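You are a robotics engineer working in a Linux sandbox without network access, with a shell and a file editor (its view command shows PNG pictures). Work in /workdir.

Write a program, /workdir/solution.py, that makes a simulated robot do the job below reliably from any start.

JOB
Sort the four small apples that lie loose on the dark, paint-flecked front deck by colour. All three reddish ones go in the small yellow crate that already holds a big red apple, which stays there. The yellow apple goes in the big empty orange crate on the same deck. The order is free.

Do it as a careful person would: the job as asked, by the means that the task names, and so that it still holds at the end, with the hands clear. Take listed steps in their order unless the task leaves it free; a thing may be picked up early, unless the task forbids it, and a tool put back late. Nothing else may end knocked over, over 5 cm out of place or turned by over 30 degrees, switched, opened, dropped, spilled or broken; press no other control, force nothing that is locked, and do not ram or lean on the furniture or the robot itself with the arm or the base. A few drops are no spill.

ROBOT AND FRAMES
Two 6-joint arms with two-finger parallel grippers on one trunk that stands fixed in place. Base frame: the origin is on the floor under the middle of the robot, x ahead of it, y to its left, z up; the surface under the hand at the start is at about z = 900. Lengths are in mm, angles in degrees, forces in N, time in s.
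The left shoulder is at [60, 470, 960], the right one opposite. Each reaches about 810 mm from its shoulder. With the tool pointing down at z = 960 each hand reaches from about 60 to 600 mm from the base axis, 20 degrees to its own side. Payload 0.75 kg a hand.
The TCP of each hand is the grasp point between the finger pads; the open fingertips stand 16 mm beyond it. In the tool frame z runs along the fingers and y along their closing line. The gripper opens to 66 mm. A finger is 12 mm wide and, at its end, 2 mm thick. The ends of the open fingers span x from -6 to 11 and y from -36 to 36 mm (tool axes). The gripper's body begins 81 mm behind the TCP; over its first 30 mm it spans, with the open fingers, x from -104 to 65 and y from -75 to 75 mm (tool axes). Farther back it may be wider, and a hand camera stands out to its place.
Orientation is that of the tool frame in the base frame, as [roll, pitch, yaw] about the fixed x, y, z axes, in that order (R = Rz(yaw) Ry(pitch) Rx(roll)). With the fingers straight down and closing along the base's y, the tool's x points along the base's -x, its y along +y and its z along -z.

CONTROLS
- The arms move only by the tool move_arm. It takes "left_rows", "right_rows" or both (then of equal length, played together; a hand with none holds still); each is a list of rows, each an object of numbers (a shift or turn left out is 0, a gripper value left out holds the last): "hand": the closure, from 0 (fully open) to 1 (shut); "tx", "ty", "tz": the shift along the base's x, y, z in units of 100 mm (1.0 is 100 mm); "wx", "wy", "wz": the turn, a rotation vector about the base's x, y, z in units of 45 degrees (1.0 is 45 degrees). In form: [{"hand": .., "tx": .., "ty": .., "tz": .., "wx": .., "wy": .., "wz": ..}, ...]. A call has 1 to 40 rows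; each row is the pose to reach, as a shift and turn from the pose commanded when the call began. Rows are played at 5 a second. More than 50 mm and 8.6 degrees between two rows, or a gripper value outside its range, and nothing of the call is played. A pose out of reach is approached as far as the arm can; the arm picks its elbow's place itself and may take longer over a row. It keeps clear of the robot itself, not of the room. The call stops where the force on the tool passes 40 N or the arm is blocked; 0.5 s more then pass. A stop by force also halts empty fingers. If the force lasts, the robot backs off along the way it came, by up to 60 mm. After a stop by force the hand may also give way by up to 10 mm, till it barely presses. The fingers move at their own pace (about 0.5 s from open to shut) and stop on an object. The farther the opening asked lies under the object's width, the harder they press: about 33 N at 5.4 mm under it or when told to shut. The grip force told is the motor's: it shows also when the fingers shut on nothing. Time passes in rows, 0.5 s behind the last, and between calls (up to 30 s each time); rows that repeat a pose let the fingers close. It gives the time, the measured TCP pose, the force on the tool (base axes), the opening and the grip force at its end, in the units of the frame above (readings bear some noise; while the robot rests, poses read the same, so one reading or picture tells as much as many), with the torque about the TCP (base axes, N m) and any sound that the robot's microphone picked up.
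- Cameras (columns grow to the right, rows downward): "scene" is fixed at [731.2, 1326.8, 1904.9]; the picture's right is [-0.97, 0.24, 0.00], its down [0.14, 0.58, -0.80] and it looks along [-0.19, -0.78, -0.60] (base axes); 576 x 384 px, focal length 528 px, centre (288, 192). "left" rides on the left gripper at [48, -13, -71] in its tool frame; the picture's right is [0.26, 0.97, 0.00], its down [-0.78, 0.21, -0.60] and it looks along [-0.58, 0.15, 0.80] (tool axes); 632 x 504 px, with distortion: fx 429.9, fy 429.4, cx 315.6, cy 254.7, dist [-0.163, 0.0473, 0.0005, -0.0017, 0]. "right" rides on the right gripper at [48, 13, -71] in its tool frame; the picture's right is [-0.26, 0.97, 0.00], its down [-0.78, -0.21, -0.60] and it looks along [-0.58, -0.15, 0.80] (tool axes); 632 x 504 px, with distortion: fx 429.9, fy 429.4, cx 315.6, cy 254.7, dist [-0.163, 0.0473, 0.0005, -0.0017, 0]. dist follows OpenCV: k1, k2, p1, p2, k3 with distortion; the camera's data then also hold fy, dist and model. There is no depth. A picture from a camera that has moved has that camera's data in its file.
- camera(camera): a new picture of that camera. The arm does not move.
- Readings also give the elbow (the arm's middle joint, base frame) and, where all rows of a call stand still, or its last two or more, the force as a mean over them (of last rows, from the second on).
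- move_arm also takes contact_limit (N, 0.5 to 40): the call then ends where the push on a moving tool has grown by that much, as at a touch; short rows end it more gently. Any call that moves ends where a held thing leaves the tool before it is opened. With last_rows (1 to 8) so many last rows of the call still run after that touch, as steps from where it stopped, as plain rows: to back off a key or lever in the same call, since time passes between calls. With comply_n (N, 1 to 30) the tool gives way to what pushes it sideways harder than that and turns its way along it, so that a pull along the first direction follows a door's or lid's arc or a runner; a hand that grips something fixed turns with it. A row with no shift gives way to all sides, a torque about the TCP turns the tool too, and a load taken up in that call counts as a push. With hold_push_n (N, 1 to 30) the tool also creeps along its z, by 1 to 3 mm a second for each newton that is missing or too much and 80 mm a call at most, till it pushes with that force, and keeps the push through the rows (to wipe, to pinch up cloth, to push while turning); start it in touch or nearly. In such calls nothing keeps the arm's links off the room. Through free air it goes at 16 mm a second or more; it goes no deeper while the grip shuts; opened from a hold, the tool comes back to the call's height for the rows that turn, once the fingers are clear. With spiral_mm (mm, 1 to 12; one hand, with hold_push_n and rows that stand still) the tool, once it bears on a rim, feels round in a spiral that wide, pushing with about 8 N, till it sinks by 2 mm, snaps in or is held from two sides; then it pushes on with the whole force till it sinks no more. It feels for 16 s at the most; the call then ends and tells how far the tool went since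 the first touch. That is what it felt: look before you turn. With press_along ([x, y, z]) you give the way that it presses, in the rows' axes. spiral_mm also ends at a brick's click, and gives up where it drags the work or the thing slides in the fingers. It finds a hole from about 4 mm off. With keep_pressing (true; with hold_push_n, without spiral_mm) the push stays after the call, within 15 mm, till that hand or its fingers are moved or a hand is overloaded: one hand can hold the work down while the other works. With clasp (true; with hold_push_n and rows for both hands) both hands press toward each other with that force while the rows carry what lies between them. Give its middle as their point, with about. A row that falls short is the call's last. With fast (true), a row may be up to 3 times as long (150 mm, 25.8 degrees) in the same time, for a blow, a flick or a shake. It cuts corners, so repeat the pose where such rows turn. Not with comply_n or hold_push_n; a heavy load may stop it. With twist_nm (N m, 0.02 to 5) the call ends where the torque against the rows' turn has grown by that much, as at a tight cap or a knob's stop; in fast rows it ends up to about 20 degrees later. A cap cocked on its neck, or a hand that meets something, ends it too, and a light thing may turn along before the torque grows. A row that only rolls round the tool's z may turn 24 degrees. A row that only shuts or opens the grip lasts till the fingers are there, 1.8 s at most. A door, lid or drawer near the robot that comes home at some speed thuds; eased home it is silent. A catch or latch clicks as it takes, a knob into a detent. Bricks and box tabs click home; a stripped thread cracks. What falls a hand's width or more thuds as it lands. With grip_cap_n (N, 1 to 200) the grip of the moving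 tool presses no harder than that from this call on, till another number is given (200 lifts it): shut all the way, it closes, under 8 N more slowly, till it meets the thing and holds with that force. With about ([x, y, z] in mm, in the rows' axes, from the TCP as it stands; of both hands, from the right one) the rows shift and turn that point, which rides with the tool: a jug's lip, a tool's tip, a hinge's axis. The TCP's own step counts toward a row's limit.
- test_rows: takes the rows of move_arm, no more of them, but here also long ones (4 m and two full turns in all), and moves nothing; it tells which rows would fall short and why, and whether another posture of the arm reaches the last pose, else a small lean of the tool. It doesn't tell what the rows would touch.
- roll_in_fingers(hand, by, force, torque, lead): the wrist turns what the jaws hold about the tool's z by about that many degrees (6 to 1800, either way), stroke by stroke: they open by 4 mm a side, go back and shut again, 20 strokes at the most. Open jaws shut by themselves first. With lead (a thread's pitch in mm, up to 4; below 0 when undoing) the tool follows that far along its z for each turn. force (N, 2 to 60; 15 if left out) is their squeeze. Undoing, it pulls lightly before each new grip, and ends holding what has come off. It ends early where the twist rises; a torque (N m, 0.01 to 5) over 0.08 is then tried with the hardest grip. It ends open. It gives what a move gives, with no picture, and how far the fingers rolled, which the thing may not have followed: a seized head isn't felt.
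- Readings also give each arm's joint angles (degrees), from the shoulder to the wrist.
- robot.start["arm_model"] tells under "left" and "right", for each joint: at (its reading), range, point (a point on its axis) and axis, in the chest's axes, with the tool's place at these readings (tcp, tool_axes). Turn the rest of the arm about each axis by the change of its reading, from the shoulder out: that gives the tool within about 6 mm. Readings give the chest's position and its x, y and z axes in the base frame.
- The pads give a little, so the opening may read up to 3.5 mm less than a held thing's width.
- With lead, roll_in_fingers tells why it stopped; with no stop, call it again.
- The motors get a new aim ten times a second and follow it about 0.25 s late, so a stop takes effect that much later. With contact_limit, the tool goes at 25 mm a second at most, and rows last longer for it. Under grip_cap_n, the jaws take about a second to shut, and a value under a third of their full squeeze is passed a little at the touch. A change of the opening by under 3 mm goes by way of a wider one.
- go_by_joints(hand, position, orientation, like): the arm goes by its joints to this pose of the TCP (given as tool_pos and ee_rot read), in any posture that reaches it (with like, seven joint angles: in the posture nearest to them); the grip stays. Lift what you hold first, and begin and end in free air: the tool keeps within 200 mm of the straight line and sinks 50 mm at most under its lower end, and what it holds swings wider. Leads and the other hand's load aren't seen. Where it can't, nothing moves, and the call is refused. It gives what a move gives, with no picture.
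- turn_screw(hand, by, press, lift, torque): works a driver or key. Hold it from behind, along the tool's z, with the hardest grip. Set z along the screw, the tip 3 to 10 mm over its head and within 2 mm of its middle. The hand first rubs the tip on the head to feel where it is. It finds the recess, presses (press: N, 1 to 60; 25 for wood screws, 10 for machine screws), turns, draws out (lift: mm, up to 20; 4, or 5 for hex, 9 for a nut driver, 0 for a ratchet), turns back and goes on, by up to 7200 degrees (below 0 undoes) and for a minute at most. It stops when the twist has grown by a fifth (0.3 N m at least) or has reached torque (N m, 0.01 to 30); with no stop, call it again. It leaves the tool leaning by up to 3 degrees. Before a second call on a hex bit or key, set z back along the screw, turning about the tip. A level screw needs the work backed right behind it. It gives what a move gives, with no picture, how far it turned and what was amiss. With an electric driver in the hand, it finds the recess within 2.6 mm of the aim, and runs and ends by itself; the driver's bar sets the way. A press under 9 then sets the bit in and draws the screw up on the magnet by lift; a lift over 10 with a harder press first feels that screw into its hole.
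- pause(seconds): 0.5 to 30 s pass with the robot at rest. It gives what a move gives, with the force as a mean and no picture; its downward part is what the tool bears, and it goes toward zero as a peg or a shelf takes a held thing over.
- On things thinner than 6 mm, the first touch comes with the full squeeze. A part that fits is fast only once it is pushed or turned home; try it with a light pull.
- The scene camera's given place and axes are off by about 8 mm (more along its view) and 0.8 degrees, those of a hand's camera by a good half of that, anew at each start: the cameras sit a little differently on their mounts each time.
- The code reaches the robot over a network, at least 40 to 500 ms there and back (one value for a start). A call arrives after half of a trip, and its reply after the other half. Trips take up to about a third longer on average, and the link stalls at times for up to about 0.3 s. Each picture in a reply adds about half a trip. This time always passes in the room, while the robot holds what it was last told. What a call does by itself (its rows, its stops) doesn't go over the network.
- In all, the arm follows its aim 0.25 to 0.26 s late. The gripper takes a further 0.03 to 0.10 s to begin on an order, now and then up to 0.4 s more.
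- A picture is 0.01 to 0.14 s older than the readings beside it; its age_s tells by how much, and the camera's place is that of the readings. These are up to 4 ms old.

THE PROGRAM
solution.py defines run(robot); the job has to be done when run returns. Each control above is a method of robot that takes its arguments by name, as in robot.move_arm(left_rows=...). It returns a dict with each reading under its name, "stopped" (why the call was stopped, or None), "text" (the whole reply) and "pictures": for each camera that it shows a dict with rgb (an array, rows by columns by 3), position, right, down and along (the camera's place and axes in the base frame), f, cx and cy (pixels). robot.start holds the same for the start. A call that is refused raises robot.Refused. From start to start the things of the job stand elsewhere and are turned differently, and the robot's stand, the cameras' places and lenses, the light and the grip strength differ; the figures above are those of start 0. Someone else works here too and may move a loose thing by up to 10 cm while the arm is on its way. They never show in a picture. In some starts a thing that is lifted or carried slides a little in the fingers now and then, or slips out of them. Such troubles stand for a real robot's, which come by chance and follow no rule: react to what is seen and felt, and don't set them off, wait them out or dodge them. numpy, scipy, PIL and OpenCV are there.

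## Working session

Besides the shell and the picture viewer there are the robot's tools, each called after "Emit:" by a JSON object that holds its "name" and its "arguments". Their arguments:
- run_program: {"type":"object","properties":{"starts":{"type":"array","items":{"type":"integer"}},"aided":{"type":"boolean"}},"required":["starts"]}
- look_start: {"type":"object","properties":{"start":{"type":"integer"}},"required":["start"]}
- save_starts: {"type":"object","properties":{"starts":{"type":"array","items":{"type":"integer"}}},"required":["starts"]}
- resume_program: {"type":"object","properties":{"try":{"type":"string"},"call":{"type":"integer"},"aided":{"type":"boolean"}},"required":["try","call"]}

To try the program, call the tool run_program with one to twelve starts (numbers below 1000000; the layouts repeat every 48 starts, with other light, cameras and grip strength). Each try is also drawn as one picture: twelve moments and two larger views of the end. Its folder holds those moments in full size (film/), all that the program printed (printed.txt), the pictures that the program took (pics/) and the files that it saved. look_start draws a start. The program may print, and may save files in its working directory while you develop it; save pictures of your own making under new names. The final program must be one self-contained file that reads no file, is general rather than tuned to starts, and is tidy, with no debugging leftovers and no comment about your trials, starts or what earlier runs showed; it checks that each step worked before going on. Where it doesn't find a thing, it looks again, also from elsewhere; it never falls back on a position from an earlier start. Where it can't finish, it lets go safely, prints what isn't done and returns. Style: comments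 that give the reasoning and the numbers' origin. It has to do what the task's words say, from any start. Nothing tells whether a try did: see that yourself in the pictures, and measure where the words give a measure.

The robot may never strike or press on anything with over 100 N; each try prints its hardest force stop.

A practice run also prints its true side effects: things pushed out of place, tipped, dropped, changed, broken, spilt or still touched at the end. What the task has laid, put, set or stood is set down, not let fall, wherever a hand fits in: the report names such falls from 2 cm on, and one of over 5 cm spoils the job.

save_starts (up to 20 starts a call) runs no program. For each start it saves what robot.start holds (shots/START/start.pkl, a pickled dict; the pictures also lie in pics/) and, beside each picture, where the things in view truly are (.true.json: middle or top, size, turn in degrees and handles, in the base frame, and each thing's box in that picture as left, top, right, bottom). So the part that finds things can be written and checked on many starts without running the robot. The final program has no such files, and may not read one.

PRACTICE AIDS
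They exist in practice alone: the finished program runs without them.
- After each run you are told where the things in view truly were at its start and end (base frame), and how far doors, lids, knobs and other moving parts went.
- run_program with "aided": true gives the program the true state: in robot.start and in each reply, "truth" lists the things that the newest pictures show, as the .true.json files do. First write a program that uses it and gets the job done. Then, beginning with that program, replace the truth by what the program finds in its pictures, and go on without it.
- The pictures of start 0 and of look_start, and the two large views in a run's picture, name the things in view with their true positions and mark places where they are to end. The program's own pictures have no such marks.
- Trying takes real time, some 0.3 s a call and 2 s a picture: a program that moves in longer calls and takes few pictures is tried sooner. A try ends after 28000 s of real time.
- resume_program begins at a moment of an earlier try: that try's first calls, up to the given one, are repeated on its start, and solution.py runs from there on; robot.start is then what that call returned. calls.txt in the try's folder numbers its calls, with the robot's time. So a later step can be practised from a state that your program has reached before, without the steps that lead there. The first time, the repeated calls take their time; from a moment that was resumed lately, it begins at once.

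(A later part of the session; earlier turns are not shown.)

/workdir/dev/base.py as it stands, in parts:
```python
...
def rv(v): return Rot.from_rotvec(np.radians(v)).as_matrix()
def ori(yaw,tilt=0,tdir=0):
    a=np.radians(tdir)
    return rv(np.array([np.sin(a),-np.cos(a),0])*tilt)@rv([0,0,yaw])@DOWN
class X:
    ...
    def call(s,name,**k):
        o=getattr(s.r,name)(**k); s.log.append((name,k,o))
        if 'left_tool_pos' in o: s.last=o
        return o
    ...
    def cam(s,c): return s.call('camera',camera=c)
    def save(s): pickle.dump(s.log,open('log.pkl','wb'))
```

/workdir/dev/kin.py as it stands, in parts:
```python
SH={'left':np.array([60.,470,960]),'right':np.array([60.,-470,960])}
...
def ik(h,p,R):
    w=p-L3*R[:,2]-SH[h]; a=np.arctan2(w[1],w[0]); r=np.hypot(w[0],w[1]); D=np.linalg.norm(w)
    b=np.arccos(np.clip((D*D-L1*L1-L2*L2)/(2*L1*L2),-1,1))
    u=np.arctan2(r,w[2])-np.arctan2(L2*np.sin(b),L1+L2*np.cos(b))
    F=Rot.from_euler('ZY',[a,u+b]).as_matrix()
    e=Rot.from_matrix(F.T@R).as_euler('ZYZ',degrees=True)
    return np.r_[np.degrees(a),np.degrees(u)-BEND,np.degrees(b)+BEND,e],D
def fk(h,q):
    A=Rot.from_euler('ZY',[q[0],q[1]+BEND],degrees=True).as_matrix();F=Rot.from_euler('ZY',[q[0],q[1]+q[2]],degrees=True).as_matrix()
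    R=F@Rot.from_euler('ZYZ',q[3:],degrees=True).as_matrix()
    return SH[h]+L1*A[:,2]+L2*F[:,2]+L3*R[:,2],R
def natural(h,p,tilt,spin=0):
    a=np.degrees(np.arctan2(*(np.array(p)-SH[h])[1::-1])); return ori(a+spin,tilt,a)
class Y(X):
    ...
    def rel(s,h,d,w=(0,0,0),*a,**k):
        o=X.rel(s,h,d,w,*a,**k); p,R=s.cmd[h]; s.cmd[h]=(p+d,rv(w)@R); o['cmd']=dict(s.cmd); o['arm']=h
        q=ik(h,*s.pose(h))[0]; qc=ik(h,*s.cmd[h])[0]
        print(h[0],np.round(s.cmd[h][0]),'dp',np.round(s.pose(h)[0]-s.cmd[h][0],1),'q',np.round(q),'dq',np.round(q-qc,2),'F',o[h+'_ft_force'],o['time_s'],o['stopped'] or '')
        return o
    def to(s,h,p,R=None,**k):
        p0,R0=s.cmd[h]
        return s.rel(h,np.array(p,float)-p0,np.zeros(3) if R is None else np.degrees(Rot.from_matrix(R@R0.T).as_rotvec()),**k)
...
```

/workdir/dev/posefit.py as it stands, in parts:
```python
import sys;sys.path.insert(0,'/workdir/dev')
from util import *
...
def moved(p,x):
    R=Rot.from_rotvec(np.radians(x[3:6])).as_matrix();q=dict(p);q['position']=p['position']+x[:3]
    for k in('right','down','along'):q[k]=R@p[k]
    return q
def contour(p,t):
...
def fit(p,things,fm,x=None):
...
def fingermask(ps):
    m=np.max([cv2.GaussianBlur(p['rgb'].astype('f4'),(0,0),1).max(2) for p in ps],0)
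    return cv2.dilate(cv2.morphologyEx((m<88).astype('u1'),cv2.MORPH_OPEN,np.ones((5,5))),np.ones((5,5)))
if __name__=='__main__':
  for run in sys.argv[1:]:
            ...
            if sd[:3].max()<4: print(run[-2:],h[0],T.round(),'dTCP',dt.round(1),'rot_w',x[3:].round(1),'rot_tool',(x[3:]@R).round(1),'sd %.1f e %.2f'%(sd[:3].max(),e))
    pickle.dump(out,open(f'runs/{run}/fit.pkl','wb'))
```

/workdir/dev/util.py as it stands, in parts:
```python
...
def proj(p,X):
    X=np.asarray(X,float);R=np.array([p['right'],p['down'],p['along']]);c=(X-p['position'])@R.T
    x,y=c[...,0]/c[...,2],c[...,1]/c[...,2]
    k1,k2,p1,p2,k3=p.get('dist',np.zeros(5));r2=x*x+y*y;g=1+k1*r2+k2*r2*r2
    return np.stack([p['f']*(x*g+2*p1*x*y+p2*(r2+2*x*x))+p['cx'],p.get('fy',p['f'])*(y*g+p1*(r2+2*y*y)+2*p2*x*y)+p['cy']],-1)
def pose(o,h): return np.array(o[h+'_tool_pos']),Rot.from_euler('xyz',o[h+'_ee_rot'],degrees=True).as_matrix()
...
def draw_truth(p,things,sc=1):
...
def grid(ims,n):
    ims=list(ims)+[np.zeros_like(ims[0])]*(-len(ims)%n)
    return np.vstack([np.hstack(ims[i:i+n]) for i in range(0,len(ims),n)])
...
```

View /workdir/g.png

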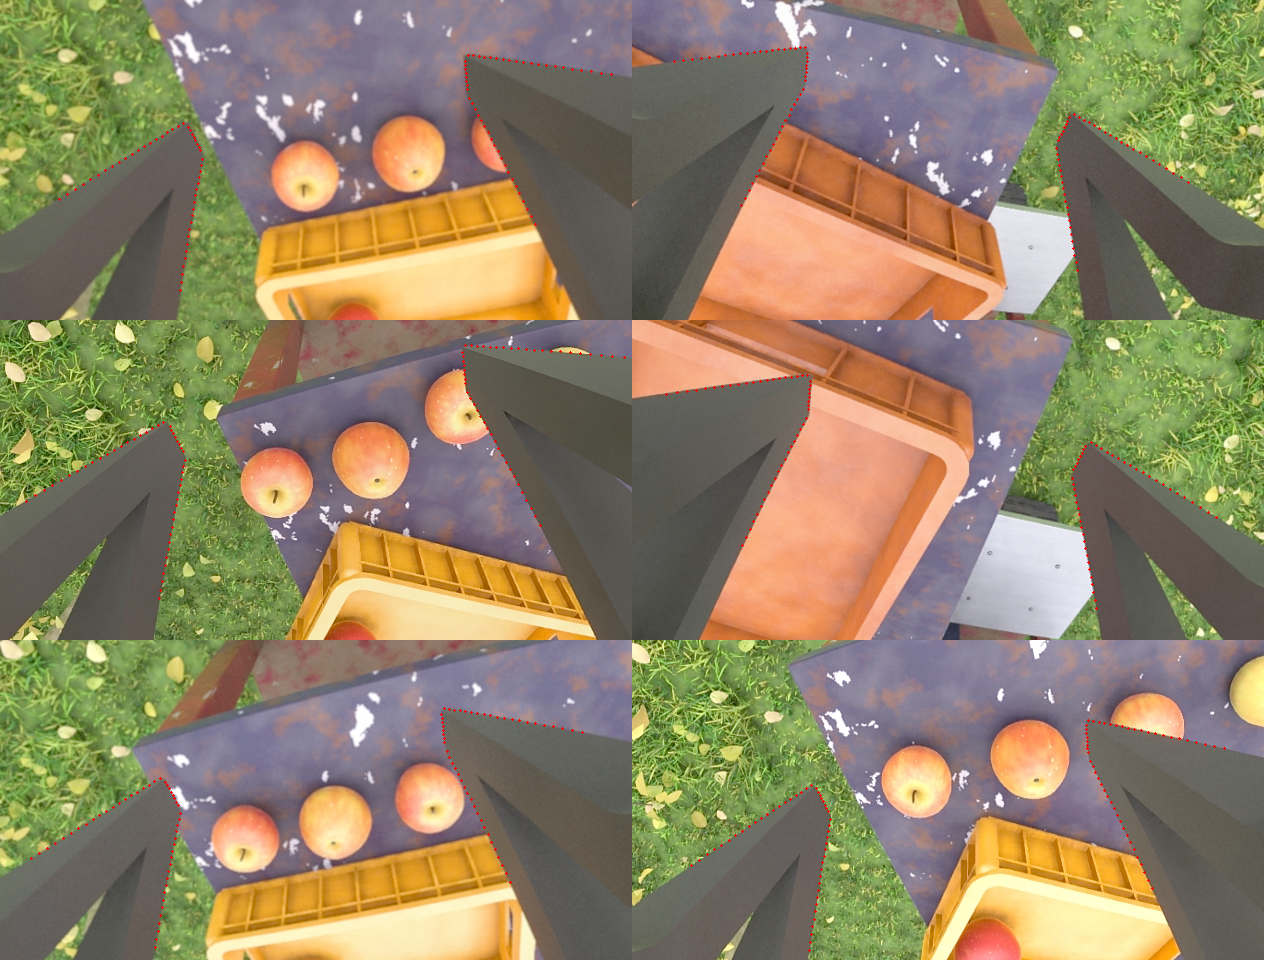

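```bash
cd /workdir; cat > dev/bundle.py <<'E'
import sys;sys.path.insert(0,'/workdir/dev')
from posefit import *
from scipy.sparse import lil_matrix
def rays(p,uv):
    K=np.array([[p['f'],0,p['cx']],[0,p.get('fy',p['f']),p['cy']],[0,0,1]])
    xy=cv2.undistortPointsIter(np.array(uv,float).reshape(-1,1,2),K,np.array(p.get('dist',np.zeros(5))),None,None,(3,30,1e-6))[:,0]
    d=np.c_[xy,np.ones(len(xy))]@np.array([p['right'],p['down'],p['along']]);return d/np.linalg.norm(d,axis=1)[:,None]
mount=pickle.load(open('/workdir/dev/mount.pkl','rb'))
if __name__=='__main__':
 for run in sys.argv[1:]:
    s=int(run.split('start')[1]);F=pickle.load(open(f'runs/{run}/fit.pkl','rb'));things=F[0][3]
    FM={h:fingermask([f[1] for f in F if f[0]==h]) for h in('left','right')}
    V=[];sift=cv2.SIFT_create(contrastThreshold=.01)
    gx,gy=np.meshgrid(np.arange(200,900.,.7),np.arange(-500,700.,.7));G=np.stack([gx,gy,gx*0+900],-1)
    for h,p,o,t,x,sd in F:
        T,R=pose(o,h);m=mount[s,h];p=moved(p,np.r_[R@m[:3]*.97,R@m[3:]])
        w=np.median([f[4][3:] for f in F if f[0]==h and f[5][:3].max()<4],0);dR=Rot.from_rotvec(np.radians(w)).as_matrix();x=np.r_[dR@(p['position']-T)+T-p['position'],w]
        q=moved(p,x);uv=proj(q,G).astype('f4');c=(G-q['position'])@np.array([q['right'],q['down'],q['along']]).T;uv[np.hypot(c[...,0],c[...,1])>1.2*c[...,2]]=-99
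        im=cv2.remap(p['rgb'],uv[...,0],uv[...,1],cv2.INTER_CUBIC);b=cv2.GaussianBlur(p['rgb'].astype('f4'),(0,0),1.5)
        ok=((b[...,2]>.8*b[...,1])&(b[...,0]-b[...,2]<70)&(FM[h]==0)).astype('u1');ok=cv2.erode(cv2.remap(ok,uv[...,0],uv[...,1],cv2.INTER_NEAREST),np.ones((15,15)))
        k,d=sift.detectAndCompute(im[...,0].copy(),ok);XY=np.array([a.pt for a in k]).reshape(-1,2)*.7+[200,-500]
        V.append(dict(h=h,p=p,o=o,x=x,XY=XY,d=d,ray=rays(p,proj(q,np.c_[XY,np.full(len(XY),900)])) if len(k) else None))
    Mt=[]
    for i,a in enumerate(V):
        for j,b in enumerate(V[:i]):
            if len(a['XY'])<5 or len(b['XY'])<5: continue
            m=np.array([(u.queryIdx,u.trainIdx) for u,v in cv2.BFMatcher().knnMatch(a['d'],b['d'],2) if u.distance<.75*v.distance and np.linalg.norm(a['XY'][u.queryIdx]-b['XY'][u.trainIdx])<35])
            if len(m)<8: continue
            _,ok=cv2.findHomography(a['XY'][m[:,0]],b['XY'][m[:,1]],cv2.RANSAC,1.);m=m[ok[:,0]>0]
            if len(m)>=8: m=m[np.random.permutation(len(m))[:40]];Mt.append((i,j,a['ray'][m[:,0]],b['ray'][m[:,1]]))
    x=np.array([v['x'] for v in V]);I=np.concatenate([[m[0]]*len(m[2]) for m in Mt]);J=np.concatenate([[m[1]]*len(m[2]) for m in Mt]);RA=np.vstack([m[2] for m in Mt]);RB=np.vstack([m[3] for m in Mt]);C=np.array([v['p']['position'] for v in V]);x0=x.copy()
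    def edges(v,x,rng):
        p=v['p'];q=moved(p,x);im=cv2.GaussianBlur(p['rgb'].astype('f4'),(0,0),.8);W=im[...,0]-im[...,2];warm=(W>65)&(im[...,0]>im[...,1]*.95)
        XT=[contour(q,t) for t in things if 'crate' in t['name']];X=np.vstack([a for a,b in XT]);T=np.vstack([b for a,b in XT])
        c=(X-q['position'])@np.array([q['right'],q['down'],q['along']]).T;ok=(c[:,2]>10)&(np.hypot(c[:,0],c[:,1])<1.2*c[:,2]);X,T=X[ok],T[ok]
        if not len(X): return X,np.zeros((0,2)),np.zeros((0,2))
        uv=proj(q,X);t=proj(q,X+T)-uv;t/=np.linalg.norm(t,axis=1)[:,None];n=np.c_[t[:,1],-t[:,0]]
        s=np.arange(-rng-4,rng+4.1,.5);P=uv[:,None]+n[:,None]*s[:,None];co=[P[...,1],P[...,0]]
        pr=map_coordinates(W,co,order=1);wm=map_coordinates(warm.astype('f4'),co,order=1);f=map_coordinates(FM[v['h']].astype('f4'),co,order=1,cval=1)
        g=-gaussian_filter1d(pr,1.5,axis=1,order=1)[:,8:-8]*(wm[:,:-16]>.5)*(wm[:,16:]<.5)*(f[:,16:]<.1)*(f[:,8:-8]<.1)
        ok=g.max(1)>5;return X[ok],(uv+n*s[8:-8][g.argmax(1)][:,None])[ok],n[ok]
    for rng in(20,8,4):
        Ed=[edges(v,a,rng) for v,a in zip(V,x)]
        def res(x):
            x=x.reshape(-1,6);R=Rot.from_rotvec(np.radians(x[:,3:])).as_matrix();c=C+x[:,:3]
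            def hit(I,r): d=np.einsum('nij,nj->ni',R[I],r);return c[I,:2]+d[:,:2]*((900-c[I,2])/d[:,2])[:,None]
            return np.concatenate([(hit(I,RA)-hit(J,RB)).ravel()/.5,((x-x0)/[8,8,8,2,2,2]).ravel()]+[((proj(moved(v['p'],a),X)-E)*n).sum(1)/(rng/3) for v,a,(X,E,n) in zip(V,x,Ed)])
        r=least_squares(res,x.ravel(),loss='soft_l1' if rng>10 else 'cauchy',max_nfev=25);x=r.x.reshape(-1,6)
    e=np.concatenate([np.c_[X[:,2],((proj(moved(v['p'],a),X)-E)*n).sum(1)] for v,a,(X,E,n) in zip(V,x,Ed)])
    print(run,len(I),'deck',np.median(abs(r.fun[:2*len(I)]))*.5,'top',np.percentile(e[e[:,0]>984,1],[25,50,75]),'foot',np.percentile(e[e[:,0]<901,1],[25,50,75]));out=[]
    for i,(v,a) in enumerate(zip(V,x)):
        T,R=pose(v['o'],v['h']);dR=Rot.from_rotvec(np.radians(a[3:])).as_matrix();dt=C[i]+a[:3]+dR@(T-C[i])-T;n=(I==i).sum()+(J==i).sum()
        az=np.arctan2(T[1]-(470 if v['h']=='left' else -470),T[0]-60);A=Rot.from_euler('z',az).as_matrix()
        if n>20: print(v['h'][0],T.round(),'dTCP(arm)',(dt@A).round(1),'rot(arm)',(a[3:]@A).round(1),n);out.append((v['h'],moved(v['p'],a),v['o'],dt,a[3:],FM[v['h']]))
    pickle.dump((out,things),open(f'runs/{run}/bundle.pkl','wb'))
E
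time python3 dev/bundle.py 003_start0 003_start1 003_start5 003_start6
```

```text
003_start0 1457 deck 0.1738809545121427 top [-0.34  0.13  0.66] foot [0.18 1.13 3.39]
r [ 302. -186. 1187.] dTCP(arm) [-4.4  3.5  0.7] rot(arm) [-0.6  0.3 -1.2] 223
r [ 386. -234. 1182.] dTCP(arm) [-4.9  3.7  1.2] rot(arm) [-0.5  0.4 -1.3] 318
r [ 421. -211. 1178.] dTCP(arm) [-6.4  5.3  0.1] rot(arm) [-0.9  0.4 -1.2] 235
r [ 424. -210. 1132.] dTCP(arm) [-4.1  2.6  1.7] rot(arm) [-0.1  0.7 -1.1] 333
r [ 484. -260. 1033.] dTCP(arm) [-5.5  3.   2. ] rot(arm) [-0.7  0.4 -1. ] 138
r [ 472. -176. 1041.] dTCP(arm) [-5.6  3.3  1.6] rot(arm) [-0.6  0.3 -0.9] 222
r [ 459. -182. 1026.] dTCP(arm) [-5.1  3.4  0.8] rot(arm) [-0.2  0.4 -1. ] 148
r [ 472. -175. 1041.] dTCP(arm) [-4.3  2.7  1.8] rot(arm) [-0.1  0.8 -1. ] 196
r [ 460.  -99. 1023.] dTCP(arm) [-4.9  2.7  1.3] rot(arm) [-0.3  0.4 -1.1] 121
l [ 301.  470. 1185.] dTCP(arm) [-3.4 -3.1  2.2] rot(arm) [-1.3 -0.   1. ] 49
l [ 360.  438. 1237.] dTCP(arm) [-2.7 -3.1  3.2] rot(arm) [-1.   0.1  0.6] 91
l [ 412.  135. 1145.] dTCP(arm) [-5.4 -2.3 -0. ] rot(arm) [-1.9 -0.1  1.1] 352
l [ 412.  133. 1146.] dTCP(arm) [-5.  -3.8 -1.2] rot(arm) [-1.6 -0.2  1.1] 215
l [ 472.   75. 1021.] dTCP(arm) [-5.4 -0.6  0.3] rot(arm) [-2.2 -0.2  1.4] 138
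l [ 464.   85. 1004.] dTCP(arm) [-4.8 -1.1  0.1] rot(arm) [-2.  -0.1  1.7] 135
003_start1 2310 deck 0.129943128510277 top [-0.29  0.06  0.73] foot [0.29 1.2  3.25]
r [ 255. -139. 1187.] dTCP(arm) [-2.5  0.8  0.5] rot(arm) [-1.1  1.7 -4.8] 318
r [ 405. -252. 1182.] dTCP(arm) [-4.5  2.9  1.1] rot(arm) [-0.9  1.7 -4.9] 454
r [ 435. -232. 1179.] dTCP(arm) [-5.   3.5 -0.4] rot(arm) [-0.6  1.5 -4.8] 310
r [ 446. -228. 1132.] dTCP(arm) [-3.8  1.2  1.4] rot(arm) [-0.9  2.  -4.7] 482
r [ 502. -303. 1036.] dTCP(arm) [-5.8  1.5  1.5] rot(arm) [-1.2  1.6 -4.6] 272
r [ 492. -197. 1040.] dTCP(arm) [-4.7  1.4  0.7] rot(arm) [-1.   1.6 -4.6] 317
r [ 500. -190. 1023.] dTCP(arm) [-4.5  1.1 -1.3] rot(arm) [ 0.2  1.8 -4.2] 275
r [ 493. -197. 1041.] dTCP(arm) [-3.9  0.9  1.3] rot(arm) [-1.   2.  -4.6] 311
r [ 469. -110. 1024.] dTCP(arm) [-3.8  0.6 -0.3] rot(arm) [-0.4  1.8 -4.5] 456
l [ 424.  465. 1242.] dTCP(arm) [-7.  -2.7  0.5] rot(arm) [-0.1 -2.5 -0.6] 146
l [ 425.  125. 1160.] dTCP(arm) [-5.  -6.5  2.9] rot(arm) [-0.2 -2.2 -0.7] 427
l [ 426.  125. 1158.] dTCP(arm) [-4.6 -7.1  2.6] rot(arm) [-0.3 -2.1 -0.8] 341
l [ 484.   70. 1034.] dTCP(arm) [-5.2 -5.9  3. ] rot(arm) [-0.3 -2.2 -0.6] 284
l [ 478.   75. 1017.] dTCP(arm) [-5.7 -6.2  3.9] rot(arm) [-0.2 -2.  -0.4] 210
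003_start5 2428 deck 0.20799936062189772 top [-0.48  0.02  0.82] foot [0.51 1.91 3.63]
r [ 275. -223. 1188.] dTCP(arm) [-6.1  1.9  0.8] rot(arm) [ 2.  -0.9  4. ] 343
r [ 376. -226. 1181.] dTCP(arm) [-5.7 -0.6  1.7] rot(arm) [ 2.3 -0.9  4.1] 498
r [ 348. -249. 1171.] dTCP(arm) [-6.1  1.2  0.7] rot(arm) [ 1.3 -0.9  3.8] 436
r [ 377. -227. 1131.] dTCP(arm) [-5.2 -0.3  1.8] rot(arm) [ 2.7 -0.4  3.7] 389
r [ 378. -339. 1034.] dTCP(arm) [-4.5  0.4  1.3] rot(arm) [ 2.6 -0.7  2.7] 190
r [ 374. -226. 1042.] dTCP(arm) [-5.7  1.   1.4] rot(arm) [ 2.2 -0.8  2.9] 186
r [ 347. -248. 1034.] dTCP(arm) [-6.4 -0.3  1.4] rot(arm) [ 1.4 -0.9  2.5] 381
r [ 376. -227. 1042.] dTCP(arm) [-5.   0.1  2. ] rot(arm) [ 2.7 -0.1  3. ] 186
r [ 372. -148. 1039.] dTCP(arm) [-6.7  0.6  1.7] rot(arm) [ 1.9 -0.8  2.9] 429
r [ 564. -256. 1121.] dTCP(arm) [-5.4 -2.3  2.2] rot(arm) [ 0.9 -0.9  3.6] 92
r [ 496. -288. 1199.] dTCP(arm) [-5.3 -0.9  1.3] rot(arm) [ 0.7 -1.   3.9] 80
l [ 300.  470. 1184.] dTCP(arm) [-6.6 -2.   5.2] rot(arm) [-1.5  0.5 -1. ] 31
l [ 406.  394. 1245.] dTCP(arm) [-6.  -3.3  4.7] rot(arm) [-0.8  0.4 -1.4] 147
l [ 298.   77. 1170.] dTCP(arm) [-2.9 -2.9  2.6] rot(arm) [-1.2  0.3 -1.1] 390
l [ 299.   77. 1169.] dTCP(arm) [-2.8 -3.9  2.5] rot(arm) [-1.1  0.4 -1.1] 439
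l [ 344.    1. 1035.] dTCP(arm) [-2.5 -2.5  2.5] rot(arm) [-1.4  0.3 -0.7] 296
l [ 343.    6. 1018.] dTCP(arm) [-2.5 -2.2  1.7] rot(arm) [-1.1  0.2 -0.1] 343
003_start6 2122 deck 0.15337157558394665 top [-0.36  0.12  0.62] foot [0.9  2.49 3.55]
r [ 290. -204. 1188.] dTCP(arm) [-5.2  9.7  2.6] rot(arm) [ 2.3 -2.6  1.5] 335
r [ 427. -306. 1180.] dTCP(arm) [-8.3  7.   2. ] rot(arm) [ 2.  -2.4  1.5] 392
r [ 436. -305. 1168.] dTCP(arm) [-9.   7.8  2.9] rot(arm) [ 1.7 -2.5  1.3] 303
r [ 470. -289. 1131.] dTCP(arm) [-7.9  6.7  2.5] rot(arm) [ 2.2 -2.3  1.3] 444
r [ 490. -381. 1029.] dTCP(arm) [-5.6  5.4  3.9] rot(arm) [ 1.9 -1.9  0.3] 163
r [ 467. -289. 1040.] dTCP(arm) [-6.   6.6  3. ] rot(arm) [ 2.2 -2.3  0.6] 253
r [ 436. -303. 1032.] dTCP(arm) [-5.7  6.   5.9] rot(arm) [ 2.  -2.2  0.1] 391
r [ 468. -290. 1041.] dTCP(arm) [-5.6  7.3  3.6] rot(arm) [ 2.3 -2.1  0.6] 310
r [ 477. -186. 1039.] dTCP(arm) [-5.4  7.3  4.8] rot(arm) [ 2.4 -2.4  0.6] 402
l [ 301.  470. 1186.] dTCP(arm) [ 5.3 -0.7 16.6] rot(arm) [-1.7  3.1  4.1] 40
l [ 334.  352. 1236.] dTCP(arm) [11.1  0.1 16.2] rot(arm) [-1.8  3.5  4.1] 40
l [ 398.   93. 1114.] dTCP(arm) [-7.4  3.4 -0.3] rot(arm) [-4.7  1.3  4.3] 374
l [ 400.   92. 1115.] dTCP(arm) [-7.1  2.9  0.7] rot(arm) [-4.8  1.4  4.2] 284
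l [ 450.   34. 1018.] dTCP(arm) [-7.4  4.8  0.2] rot(arm) [-4.7  1.3  4.7] 280
l [ 454.   33. 1021.] dTCP(arm) [-7.6  4.8  0.1] rot(arm) [-4.8  1.3  4.7] 221/workdir/dev/bundle.py:18: RuntimeWarning: overflow encountered in cast
  q=moved(p,x);uv=proj(q,G).astype('f4');c=(G-q['position'])@np.array([q['right'],q['down'],q['along']]).T;uv[np.hypot(c[...,0],c[...,1])>1.2*c[...,2]]=-99

real	1m37.089s
user	2m0.207s
sys	0m9.470s
```

```bash
cd /workdir; cat > dev/shape.py <<'E'
import sys;sys.path.insert(0,'/workdir/dev')
from bundle import *
for run in sys.argv[1:]:
    V,things=pickle.load(open(f'runs/{run}/bundle.pkl','rb'))
    for t in sorted([t for t in things if t['name']=='undersized apple'],key=lambda t:t['centre'][1]):
        c=np.array(t['centre'])+[-4,0,0];r=np.mean(t['size'])/2-.5;N=[];Hh=[]
        for h,p,o,dt,w,fm in V:
            d=c-p['position'];D=np.linalg.norm(d);d/=D
            if d@p['along']<.7: continue
            im=cv2.GaussianBlur(p['rgb'].astype('f4'),(0,0),.8);W=im[...,0]-im[...,2]
            u=np.cross(d,[0,1,0]);u/=np.linalg.norm(u);v=np.cross(d,u);a=np.arange(72)[:,None]*np.pi/36;e=u*np.cos(a)+v*np.sin(a);al=np.arcsin(r/D)*np.linspace(.75,1.25,101)
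            ray=d*np.cos(al)[None,:,None]+e[:,None]*np.sin(al)[None,:,None];P=proj(p,p['position']+ray);co=[P[...,1],P[...,0]]
            pr=map_coordinates(W,co,order=1);g=-gaussian_filter1d(pr,3,axis=1,order=1);j=g.argmax(1)
            ok=(map_coordinates(fm,co,order=0,cval=1).max(1)==0)&(pr[:,-15:].max(1)<50)&(pr[:,:15].min(1)>80)
            n=(e*np.cos(al[j])[:,None]-d*np.sin(al[j])[:,None])[ok];N+=list(n);Hh+=list(n@(p['position']-t['centre']))
        N=np.array(N);Hh=np.array(Hh);Ry=Rot.from_euler('z',t['yaw'],degrees=True).as_matrix()
        def B(N):
            x,y,z=(N@Ry).T;return np.c_[N,x*x,y*y,z*z,x*y,x*z,y*z]
        r=least_squares(lambda k:np.r_[B(N)@k-Hh,(k[2])*3,(k[5]-t['size'][2]/2)*3],np.r_[0,0,0,30,30,30,0,0,0],loss='soft_l1',f_scale=.5)
        a=np.radians(np.arange(0,180,22.5));n=np.c_[np.cos(a),np.sin(a),0*a]@Ry.T
        print(run[-2:],t['size'],len(N),'off',r.x[:3].round(1),'w',((B(n)+B(-n))@r.x).round(1),r.x[7:].round(1),'res %.2f'%np.median(abs(r.fun)))
E
python3 dev/shape.py 003_start0 003_start1 003_start5 003_start6
```

```text
t0 [61.0, 63.0, 59.0] 337 off [-6.1  2.   6.4] w [64.4 63.3 62.5 62.4 63.1 64.1 64.9 65. ] [-1.5  0.8] res 0.25
t0 [66.0, 67.0, 65.0] 502 off [-6.9 -0.1 -3.5] w [67.1 65.2 63.8 63.8 65.1 66.9 68.3 68.4] [-2.8 -3.5] res 0.36
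t0 [60.0, 60.0, 59.0] 346 off [-4.   1.4  5.7] w [60.9 60.8 60.4 60.  59.7 59.8 60.2 60.7] [-0.   0.3] res 0.32
t0 [58.0, 59.0, 56.0] 381 off [-4.9  0.8 -2.9] w [60.6 59.2 57.9 57.5 58.3 59.7 61.  61.4] [1.7 1.8] res 0.30
t1 [61.0, 63.0, 59.0] 289 off [-5.9  0.8  4.7] w [64.9 64.  63.3 63.3 63.8 64.7 65.4 65.4] [-1.6  0.4] res 0.29
t1 [66.0, 67.0, 65.0] 435 off [-5.5  3.  -4.5] w [68.1 67.1 66.  65.4 65.7 66.7 67.8 68.4] [-0.1  0.1] res 0.37
t1 [60.0, 60.0, 59.0] 340 off [-5.9  3.   4.6] w [60.5 60.5 60.3 60.1 59.9 60.  60.2 60.4] [-3.2  1.4] res 0.34
t1 [58.0, 59.0, 56.0] 383 off [-5.7  2.2 -2.6] w [61.1 61.4 60.4 58.6 57.1 56.8 57.8 59.6] [-0.4  1.6] res 0.33
t5 [61.0, 63.0, 59.0] 283 off [-4.4 -1.6  6.2] w [62.8 62.4 62.1 62.2 62.6 63.  63.3 63.2] [-0.3 -1.1] res 0.30
t5 [66.0, 67.0, 65.0] 653 off [-4.5 -1.4 -3.7] w [67.8 66.7 65.5 65.1 65.5 66.6 67.7 68.2] [ 1.9 -1.3] res 0.44
t5 [60.0, 60.0, 59.0] 452 off [-2.9 -3.5  6. ] w [61.9 61.2 60.2 59.3 59.1 59.7 60.8 61.7] [-0.7  0.7] res 0.32
t5 [58.0, 59.0, 56.0] 497 off [-3.7 -2.2 -3.4] w [60.4 60.3 59.5 58.6 58.  58.1 58.8 59.8] [ 0.8 -0.3] res 0.36
t6 [61.0, 63.0, 59.0] 277 off [-4.4  2.6  5. ] w [63.  61.6 61.1 61.9 63.4 64.8 65.2 64.5] [-2.9 -2.1] res 0.24
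t6 [66.0, 67.0, 65.0] 452 off [-6.1  0.8 -3.5] w [67.4 65.9 64.7 64.3 65.1 66.6 67.9 68.2] [-0.9 -2.3] res 0.36
t6 [60.0, 60.0, 59.0] 339 off [-3.5  2.1  4.7] w [61.5 61.5 61.  60.2 59.6 59.5 60.  60.9] [-1.4  0.6] res 0.27
t6 [58.0, 59.0, 56.0] 407 off [-4.4  1.  -3.2] w [60.3 60.6 60.  59.  58.  57.7 58.2 59.3] [0.8 0.5] res 0.56
```

```bash
cd /workdir; python3 - <<'E' 2>/dev/null
import sys;sys.path.insert(0,'dev')
from bundle import *
ims=[]
for run,off,i,(x,y) in[('003_start0',(5.5,-1,0),5,(120,200)),('003_start1',(5.7,-2.2,0),1,(130,200)),('003_start5',(3.9,2.2,0),5,(150,200)),('003_start5',(3.9,2.2,0),9,(130,0))]:
    V,t=pickle.load(open(f'runs/{run}/bundle.pkl','rb'));p=moved(V[i][1],np.r_[off,0,0,0])
    ims.append(draw_truth(p,t,2)[2*y:2*y+600,2*x:2*x+860])
cv2.imwrite('g.png',grid(ims,2))
E
```

```text
(no output)
```

View /workdir/g.png

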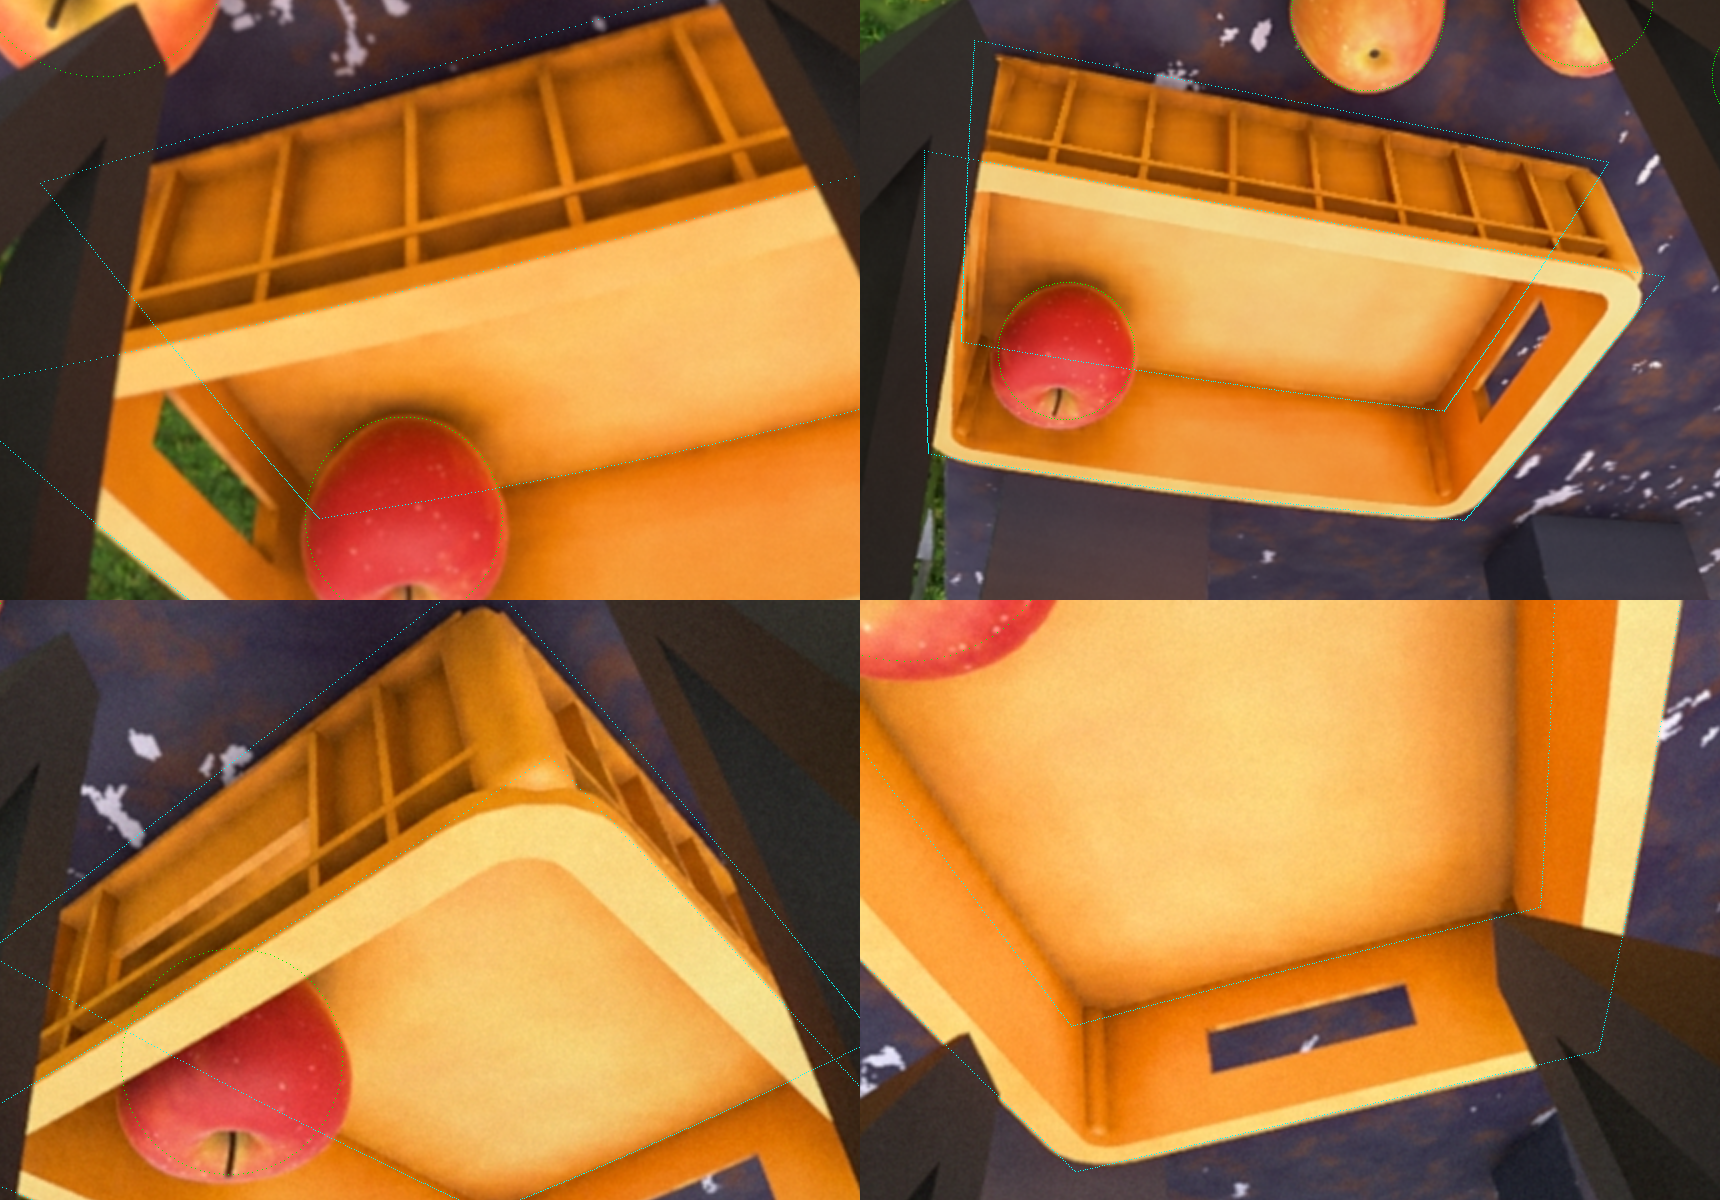

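```bash
cd /workdir; python3 - <<'E' 2>&1 | grep -v -i warn
import sys;sys.path.insert(0,'dev')
from bundle import *
D={}
for run,off in[('003_start0',(5.5,-1,0)),('003_start1',(5.7,-2.2,0)),('003_start5',(3.9,2.2,0)),('003_start6',(4.6,-1.6,0))]:
    V,things=pickle.load(open(f'runs/{run}/bundle.pkl','rb'))
    for h,p,o,dt,w,fm in V:
      q=moved(p,np.r_[off,0,0,0]);im=cv2.GaussianBlur(p['rgb'].astype('f4'),(0,0),.8);W=im[...,0]-im[...,2];warm=(W>65)&(im[...,0]>im[...,1]*.95)
      for th in things:
        if 'crate' not in th['name'] or abs(dt).max()>12: continue
        X,T=contour(q,th);c=(X-q['position'])@np.array([q['right'],q['down'],q['along']]).T;ok=(c[:,2]>10)&(np.hypot(c[:,0],c[:,1])<1.2*c[:,2]);X,T=X[ok],T[ok]
        if not len(X): continue
        uv=proj(q,X);t=proj(q,X+T)-uv;t/=np.linalg.norm(t,axis=1)[:,None];n=np.c_[t[:,1],-t[:,0]]
        s=np.arange(-16,16.1,.5);P=uv[:,None]+n[:,None]*s[:,None];co=[P[...,1],P[...,0]]
        pr=map_coordinates(W,co,order=1);wm=map_coordinates(warm.astype('f4'),co,order=1);f=map_coordinates(fm.astype('f4'),co,order=1,cval=1)
        g=-gaussian_filter1d(pr,1.5,axis=1,order=1)[:,8:-8]*(wm[:,:-16]>.5)*(wm[:,16:]<.5)*(f[:,16:]<.1)*(f[:,8:-8]<.1)
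        ok=g.max(1)>5
        if ok.sum()<3: continue
        E=(uv+n*s[8:-8][g.argmax(1)][:,None])[ok];N=np.cross(rays(q,E),T[ok]);N/=np.linalg.norm(N,axis=1)[:,None];R=Rot.from_euler('z',th['yaw'],degrees=True).as_matrix();c=np.r_[th['centre'][:2],0]
        N*=np.sign(((X[ok]-th['centre'])*N).sum(1))[:,None]
        D.setdefault(th['name'],[]).append(np.c_[N@R,N@(q['position']-c)])
for k,d in D.items():
    d=np.vstack(d);n=abs(d[:,:2]);sz=[172.5,122.5,985] if 'yel' in k else [245,172.5,1000]
    def sup(i,z,r): return n@(np.array(sz[:2])-i-r)+r*np.linalg.norm(n,axis=1)+d[:,2]*z
    r=least_squares(lambda g:np.maximum(sup(*g[:3]),sup(*g[3:]))-d[:,3],[0,sz[2],28,5,900,20],loss='cauchy');print(k,len(d),r.x,np.median(abs(r.fun)))
    r=least_squares(lambda g:np.maximum(sup(0,*g[:2]),sup(g[2],900,g[3]))-d[:,3],[sz[2],28,5,20],loss='cauchy');print(k,len(d),r.x,np.median(abs(r.fun)))
E
```

```text
yellow picking crate 4584 [ -0.2  985.66  23.3    3.38 903.86  15.84] 0.5324469950249977
yellow picking crate 4584 [985.75  22.53   6.05  11.33] 0.7583565977309092
crate 2095 [  -0.13 1001.69   16.87    3.01  903.07   18.73] 0.8260620622758097
crate 2095 [1001.78   16.32    5.95   14.71] 1.0842028580718193
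```

```bash
cd /workdir; cat > dev/lag.py <<'E'
exec(open('dev/base.py').read());exec(open('dev/kin.py').read())
np.set_printoptions(precision=2)
def jac(h,q):
    p,R=fk(h,q);J=[]
    for i in range(6):
        d=q.copy();d[i]+=.01;p2,R2=fk(h,d);J.append(np.r_[(p2-p)/1000,Rot.from_matrix(R2@R.T).as_rotvec()]/np.radians(.01))
    return np.array(J)
def pose(o,h): return np.array(o[h+'_tool_pos']),Rot.from_euler('xyz',o[h+'_ee_rot'],degrees=True).as_matrix()
def seq(run,h):
    L=pickle.load(open(f'runs/{run}/log.pkl','rb'));p,R=pose(L[0][2],h);q0=ik(h,p,R)[0];out=[]
    for n,k,o in L:
        if n=='move_arm' and h+'_rows' in k:
            r=k[h+'_rows'][-1];p=p+100*np.array([r['tx'],r['ty'],r['tz']]);R=rv(45*np.array([r['wx'],r['wy'],r['wz']]))@R
            q=np.delete(o[h+'_joint angles'],2)*([1]*6 if h=='right' else [-1,1,1,-1,1,-1]);qc=ik(h,p,R)[0]
            out.append((q-q0,qc-q,jac(h,q)@np.r_[o[h+'_ft_force'],o[h+'_moment']],fk(h,q)[0]-pose(o,h)[0]));q0=q
    return out
if __name__=='__main__':
    for a in seq('002_start0','right')[-36:]: print('moved',a[0][:5],'lag',a[1][:5],'tau',a[2][:5])
    for run,h in [('003_start0','right'),('003_start1','right'),('003_start5','right'),('003_start6','right'),('003_start1','left'),('003_start5','left')]:
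        S=np.array(seq(run,h));print(run,h,'fk err',S[:,3,:3].astype(float).mean(0) if 0 else '') if 0 else 0
E
sed -i '$d' dev/lag.py; cat >> dev/lag.py <<'E'
        S=seq(run,h);lag=np.array([a[1] for a in S]);tau=np.array([a[2] for a in S]);f=[np.polyfit(tau[:,j],lag[:,j],1) for j in range(6)]
        print(run,h,'deg/Nm',np.array(f)[:,0],'off',np.array(f)[:,1],'res',np.array([np.std(np.polyval(f[j],tau[:,j])-lag[:,j]) for j in range(6)]),'max',abs(tau).max(0),'fk',np.std([a[3] for a in S],0))
E
python3 dev/lag.py
```

```text
moved [-0.1  0.8 -1.1  0.   0.3] lag [-0.65  4.22 -8.47  2.17  4.33] tau [0.77 3.42 5.53 0.22 5.19]
moved [-0.1  1.2 -2.3  0.   1.2] lag [ -0.69   5.99 -11.99   2.34   5.98] tau [0.3  2.78 4.62 0.02 4.63]
moved [-0.1  1.1 -2.2  0.   1. ] lag [-0.72  4.97 -9.79  2.33  4.91] tau [0.37 1.84 3.79 0.04 4.36]
moved [ 0.   0.7  1.   0.  -0.5] lag [ -0.59   4.19 -10.79   2.34   5.48] tau [ 0.22 -2.09 -3.39  0.17 -3.43]
moved [ 0.  -0.2  1.8  0.  -0.7] lag [-0.45  1.42 -6.77  2.17  3.33] tau [-0.9  -1.61 -4.87 -0.22 -5.85]
moved [ 0.1 -1.   2.   0.  -1. ] lag [-0.42  0.47 -5.    2.07  2.51] tau [-0.46 -2.26 -5.36 -0.02 -5.8 ]
moved [ 0.1 -1.   2.   0.  -0.9] lag [-0.38  0.07 -4.34  2.01  2.14] tau [-0.18 -2.59 -5.85  0.09 -6.  ]
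moved [ 0.1 -1.1  1.8  0.  -0.8] lag [-0.34  0.01 -3.97  1.96  1.93] tau [-0.54 -2.92 -6.28 -0.01 -6.09]
moved [ 0.2 -0.8  1.5  0.  -0.7] lag [-0.41 -0.21 -3.59  1.93  1.75] tau [-0.91 -2.87 -6.61 -0.12 -6.37]
moved [ 0.  -0.1 -0.1  0.   0. ] lag [-0.54  0.91 -5.37  1.96  2.63] tau [0.22 4.08 3.21 0.09 1.04]
moved [ 0.   0.  -2.3  0.   1. ] lag [-0.68  2.07 -5.24  2.01  2.64] tau [0.28 3.76 4.98 0.03 3.82]
moved [-0.1  0.4 -1.7 -0.1  0.8] lag [-0.72  3.07 -6.2   2.17  3.11] tau [0.85 3.8  5.8  0.24 5.1 ]
moved [ 0.   0.2 -0.4  0.   0.2] lag [-0.53  4.21 -8.39  2.25  4.13] tau [-0.18  3.06  5.43 -0.11  5.18]
moved [ 0.   1.3 -2.4  0.   1. ] lag [ -0.35   5.25 -10.59   2.39   5.37] tau [0.33 3.41 5.17 0.04 4.83]
moved [ 0.1  0.6 -1.1  0.   0.5] lag [ -0.27   5.9  -11.89   2.47   6.  ] tau [-0.05  2.54  4.48 -0.09  4.61]
moved [ 0.1  0.1  0.4  0.  -0.1] lag [-0.55  4.55 -9.89  2.39  4.97] tau [-0.2  -2.69 -2.74 -0.04 -1.84]
moved [ 0.   0.   1.6  0.  -0.7] lag [-0.73  2.21 -6.89  2.25  3.43] tau [-0.07 -2.45 -4.33  0.05 -4.25]
moved [-0.2  0.   0.5  0.  -0.2] lag [-0.72  0.87 -4.8   2.17  2.41] tau [-0.02 -2.64 -4.86  0.11 -4.82]
moved [-0.2 -0.4  1.6  0.  -0.7] lag [-0.7   0.2  -4.38  2.11  2.17] tau [ 0.02 -2.25 -5.74  0.15 -6.19]
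moved [-0.1 -0.9  1.8  0.  -0.9] lag [-0.78  0.19 -4.47  2.06  2.28] tau [ 0.37 -2.4  -6.16  0.31 -6.43]
moved [-0.2 -0.3  0.5  0.  -0.2] lag [-0.77 -0.31 -3.46  2.02  1.8 ] tau [ 0.11 -2.29 -6.15  0.23 -6.41]
moved [0.  0.  0.1 0.  0. ] lag [-0.58  0.49 -5.07  2.06  2.48] tau [-0.01 -0.42 -2.84  0.12 -3.45]
moved [ 0.  -0.1 -0.5  0.   0.1] lag [-0.4   1.5  -6.28  2.11  3.17] tau [0.11 4.24 3.58 0.03 1.51]
moved [ 0.2  0.  -2.2  0.   1.1] lag [-0.42  2.57 -6.1   2.17  3.01] tau [0.28 2.45 3.51 0.07 2.97]
moved [ 0.   0.1 -1.6  0.   0.9] lag [-0.42  3.78 -7.47  2.26  3.76] tau [ 0.12  3.18  5.34 -0.04  5.13]
moved [ 0.   0.5 -1.2  0.   0.8] lag [ -0.42   6.4  -12.89   2.49   6.44] tau [0.37 2.61 4.79 0.02 4.91]
moved [ 0.   0.8 -2.   0.   1.1] lag [ -0.42   5.45 -10.89   2.5    5.5 ] tau [-0.41  2.63  4.28 -0.23  4.35]
moved [ 0.   0.1  0.8  0.  -0.5] lag [ -0.42   5.5  -11.69   2.49   5.84] tau [-0.11 -1.6  -1.57 -0.02 -0.99]
moved [ 0.   0.1  1.1  0.  -0.7] lag [-0.42  2.28 -6.17  2.26  3.06] tau [-0.16 -2.11 -3.22  0.   -2.96]
moved [ 0.1  0.   2.3  0.  -1.3] lag [-0.52  0.97 -5.5   2.17  2.71] tau [-0.84 -2.23 -5.17 -0.19 -5.5 ]
moved [ 0.  -0.2  1.2  0.  -0.8] lag [-0.52  0.21 -4.45  2.1   2.22] tau [-0.57 -2.36 -5.86 -0.07 -6.22]
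moved [ 0.  -0.4  1.3  0.  -0.8] lag [-0.52 -0.15 -3.88  2.05  1.92] tau [-0.38 -1.93 -5.85  0.02 -6.38]
moved [ 0.  -0.6  1.2  0.  -0.8] lag [-0.52 -0.21 -3.44  2.    1.74] tau [-0.81 -2.59 -6.51 -0.07 -6.6 ]
moved [ 0.   0.  -0.5  0.   0.4] lag [-0.52  0.45 -4.58  2.05  2.32] tau [-0.23  3.88  2.8  -0.09  0.75]
moved [ 0.  -0.1 -1.2  0.   0.7] lag [-0.52  1.31 -5.25  2.1   2.72] tau [-0.58  3.4   3.72 -0.25  2.42]
moved [ 0.   0.  -1.5  0.   1. ] lag [-0.52  2.27 -6.    2.17  3.01] tau [0.39 3.69 4.6  0.03 3.51]
003_start0 right deg/Nm [-0.01  0.34 -0.   -0.55 -0.07 -3.72] off [ 0.47 -1.13  0.13 -0.85 -0.53  0.4 ] res [0.28 0.74 1.23 0.43 1.04 0.44] max [0.71 3.47 7.03 0.32 5.56 0.14] fk [0.16 0.14 0.34]
003_start1 right deg/Nm [-0.4   0.09  0.03  1.46 -0.1  -0.72] off [ 0.65 -0.68 -0.11 -1.02 -0.43  0.62] res [0.4  1.03 1.47 0.32 1.1  0.45] max [0.66 3.66 6.97 0.25 5.38 0.08] fk [0.14 0.27 0.29]
003_start5 right deg/Nm [ 0.2   0.22 -0.13 -0.94  0.06 -4.61] off [ 0.49 -0.63 -0.16 -0.66 -0.24  0.45] res [0.31 0.9  0.72 0.32 0.7  0.36] max [0.52 3.69 7.05 0.34 5.41 0.12] fk [0.13 0.23 0.27]
003_start6 right deg/Nm [-0.03  0.39 -0.01 -0.53 -0.06 -3.76] off [ 0.45 -0.98 -0.16 -0.65 -0.33  0.45] res [0.19 0.6  0.91 0.43 0.7  0.47] max [1.08 3.31 6.58 0.43 4.73 0.07] fk [0.11 0.31 0.33]
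003_start1 left deg/Nm [ 0.13  0.37 -0.05 -0.52 -0.   -0.57] off [ 0.11 -1.06 -0.53 -0.1   0.24  0.06] res [0.07 0.39 0.59 0.24 0.41 0.11] max [0.75 4.06 7.56 0.26 5.91 0.08] fk [0.2  0.16 0.26]
003_start5 left deg/Nm [ 0.03  0.31 -0.1  -0.37  0.05 -2.84] off [ 0.07 -0.56 -0.41 -0.09  0.15 -0.06] res [0.12 0.76 0.8  0.29 0.36 0.18] max [0.66 3.9  7.61 0.39 6.37 0.08] fk [0.2  0.32 0.37]
```

```bash
cd /workdir; cat > dev/e3.py <<'E'
def like(h,q): return [float(v) for v in np.insert(q*([1]*6 if h=='right' else [-1,1,1,-1,1,-1]),2,0)]
def anchor(x,h,p,R):
    p=np.array(p,float)
    o=x.call('go_by_joints',hand=h,position=p.tolist(),orientation=Rot.from_matrix(R).as_euler('xyz',degrees=True).tolist(),like=like(h,ik(h,p,R)[0]))
    x.cmd[h]=(p,R);o['cmd']=dict(x.cmd);o['arm']=h
    print('anchor',x.pose(h)[0]-p,o['time_s'],[k for k in o if 'left_' not in k and 'right_' not in k])
def run(robot):
    x=Y(robot); T=robot.start['truth']; rng=np.random.default_rng(1)
    A=sorted([t for t in T if t['name']=='undersized apple'],key=lambda c:c['centre'][1])
    try:
        for h in('left','right'):
            p=SH[h]+[300,0,170];anchor(x,h,p,natural(h,p,0))
            for i in range(10):
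                az=np.radians(rng.uniform(10,50))*(1 if h=='right' else -1);r=rng.uniform(330,680);p=SH[h]+[r*np.cos(az),r*np.sin(az),130]
                t=rng.uniform(0,15);sp=rng.uniform(-60,60)
                while ik(h,p,natural(h,p,t,sp))[1]>585:t+=2
                x.to(h,p,natural(h,p,t,sp),step=40,hold=0)
                for j in range(2):
                    q=ik(h,*x.cmd[h])[0]+rng.choice([-1,1],6)*[1,3.5,3,2,2,2];p,R=fk(h,q)
                    if p[2]>1065 and q[2]>30: x.to(h,p,R,step=15,hold=j)
            if h=='left': x.to(h,[300,470,1185],ori(0))
        for a in A[:3]:
            c=np.array(a['centre']);az=np.degrees(np.arctan2(*(c-SH[h])[1::-1]));sp=0;t=0
            if a['size'][0]>65: sp=(a['yaw']+60+90-az+90)%180-90
            while ik(h,c+[0,0,40],natural(h,c,t,sp))[1]>585:t+=2
            R=natural(h,c,t,sp);print('APPLE',a,sp,t);c=c-3*R[:,0]
            x.to(h,c-100*R[:,2]-20*(c-SH[h])/np.linalg.norm(c-SH[h]),R)
            for back in(55,55,30,0):
                g=c-back*R[:,2];x.rel(h,g-x.pose(h)[0],step=10)
                if back!=55:x.cam(h)
            o=x.rel(h,[0,0,0],hand=1,hold=0);print('GRIP',o[h+'_opening'],o[h+'_finger_force']);x.cam(h);g=x.pose(h)[0]
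            o=x.rel(h,-40*R[:,2],step=15);print('GRIP',o[h+'_opening'],o[h+'_finger_force'],[t for t in x.cam(h)['truth'] if t['size']==a['size']],x.pose(h)[0])
            x.rel(h,g-x.pose(h)[0],step=10);x.rel(h,g-x.pose(h)[0],step=10)
            for i in range(2): x.rel(h,[0,0,-3])
            o=x.rel(h,[0,0,0],hand=0,hold=0);print('OPEN',o[h+'_opening'],o[h+'_finger_force'])
            x.rel(h,-60*R[:,2],step=10);print('AFTER',[t for t in x.cam(h)['truth'] if t['size']==a['size']])
            x.to(h,c-100*R[:,2]-20*(c-SH[h])/np.linalg.norm(c-SH[h]),R)
    finally: x.save()
E
cat dev/base.py dev/kin.py dev/e3.py > solution.py
```

```text
(no output)
```

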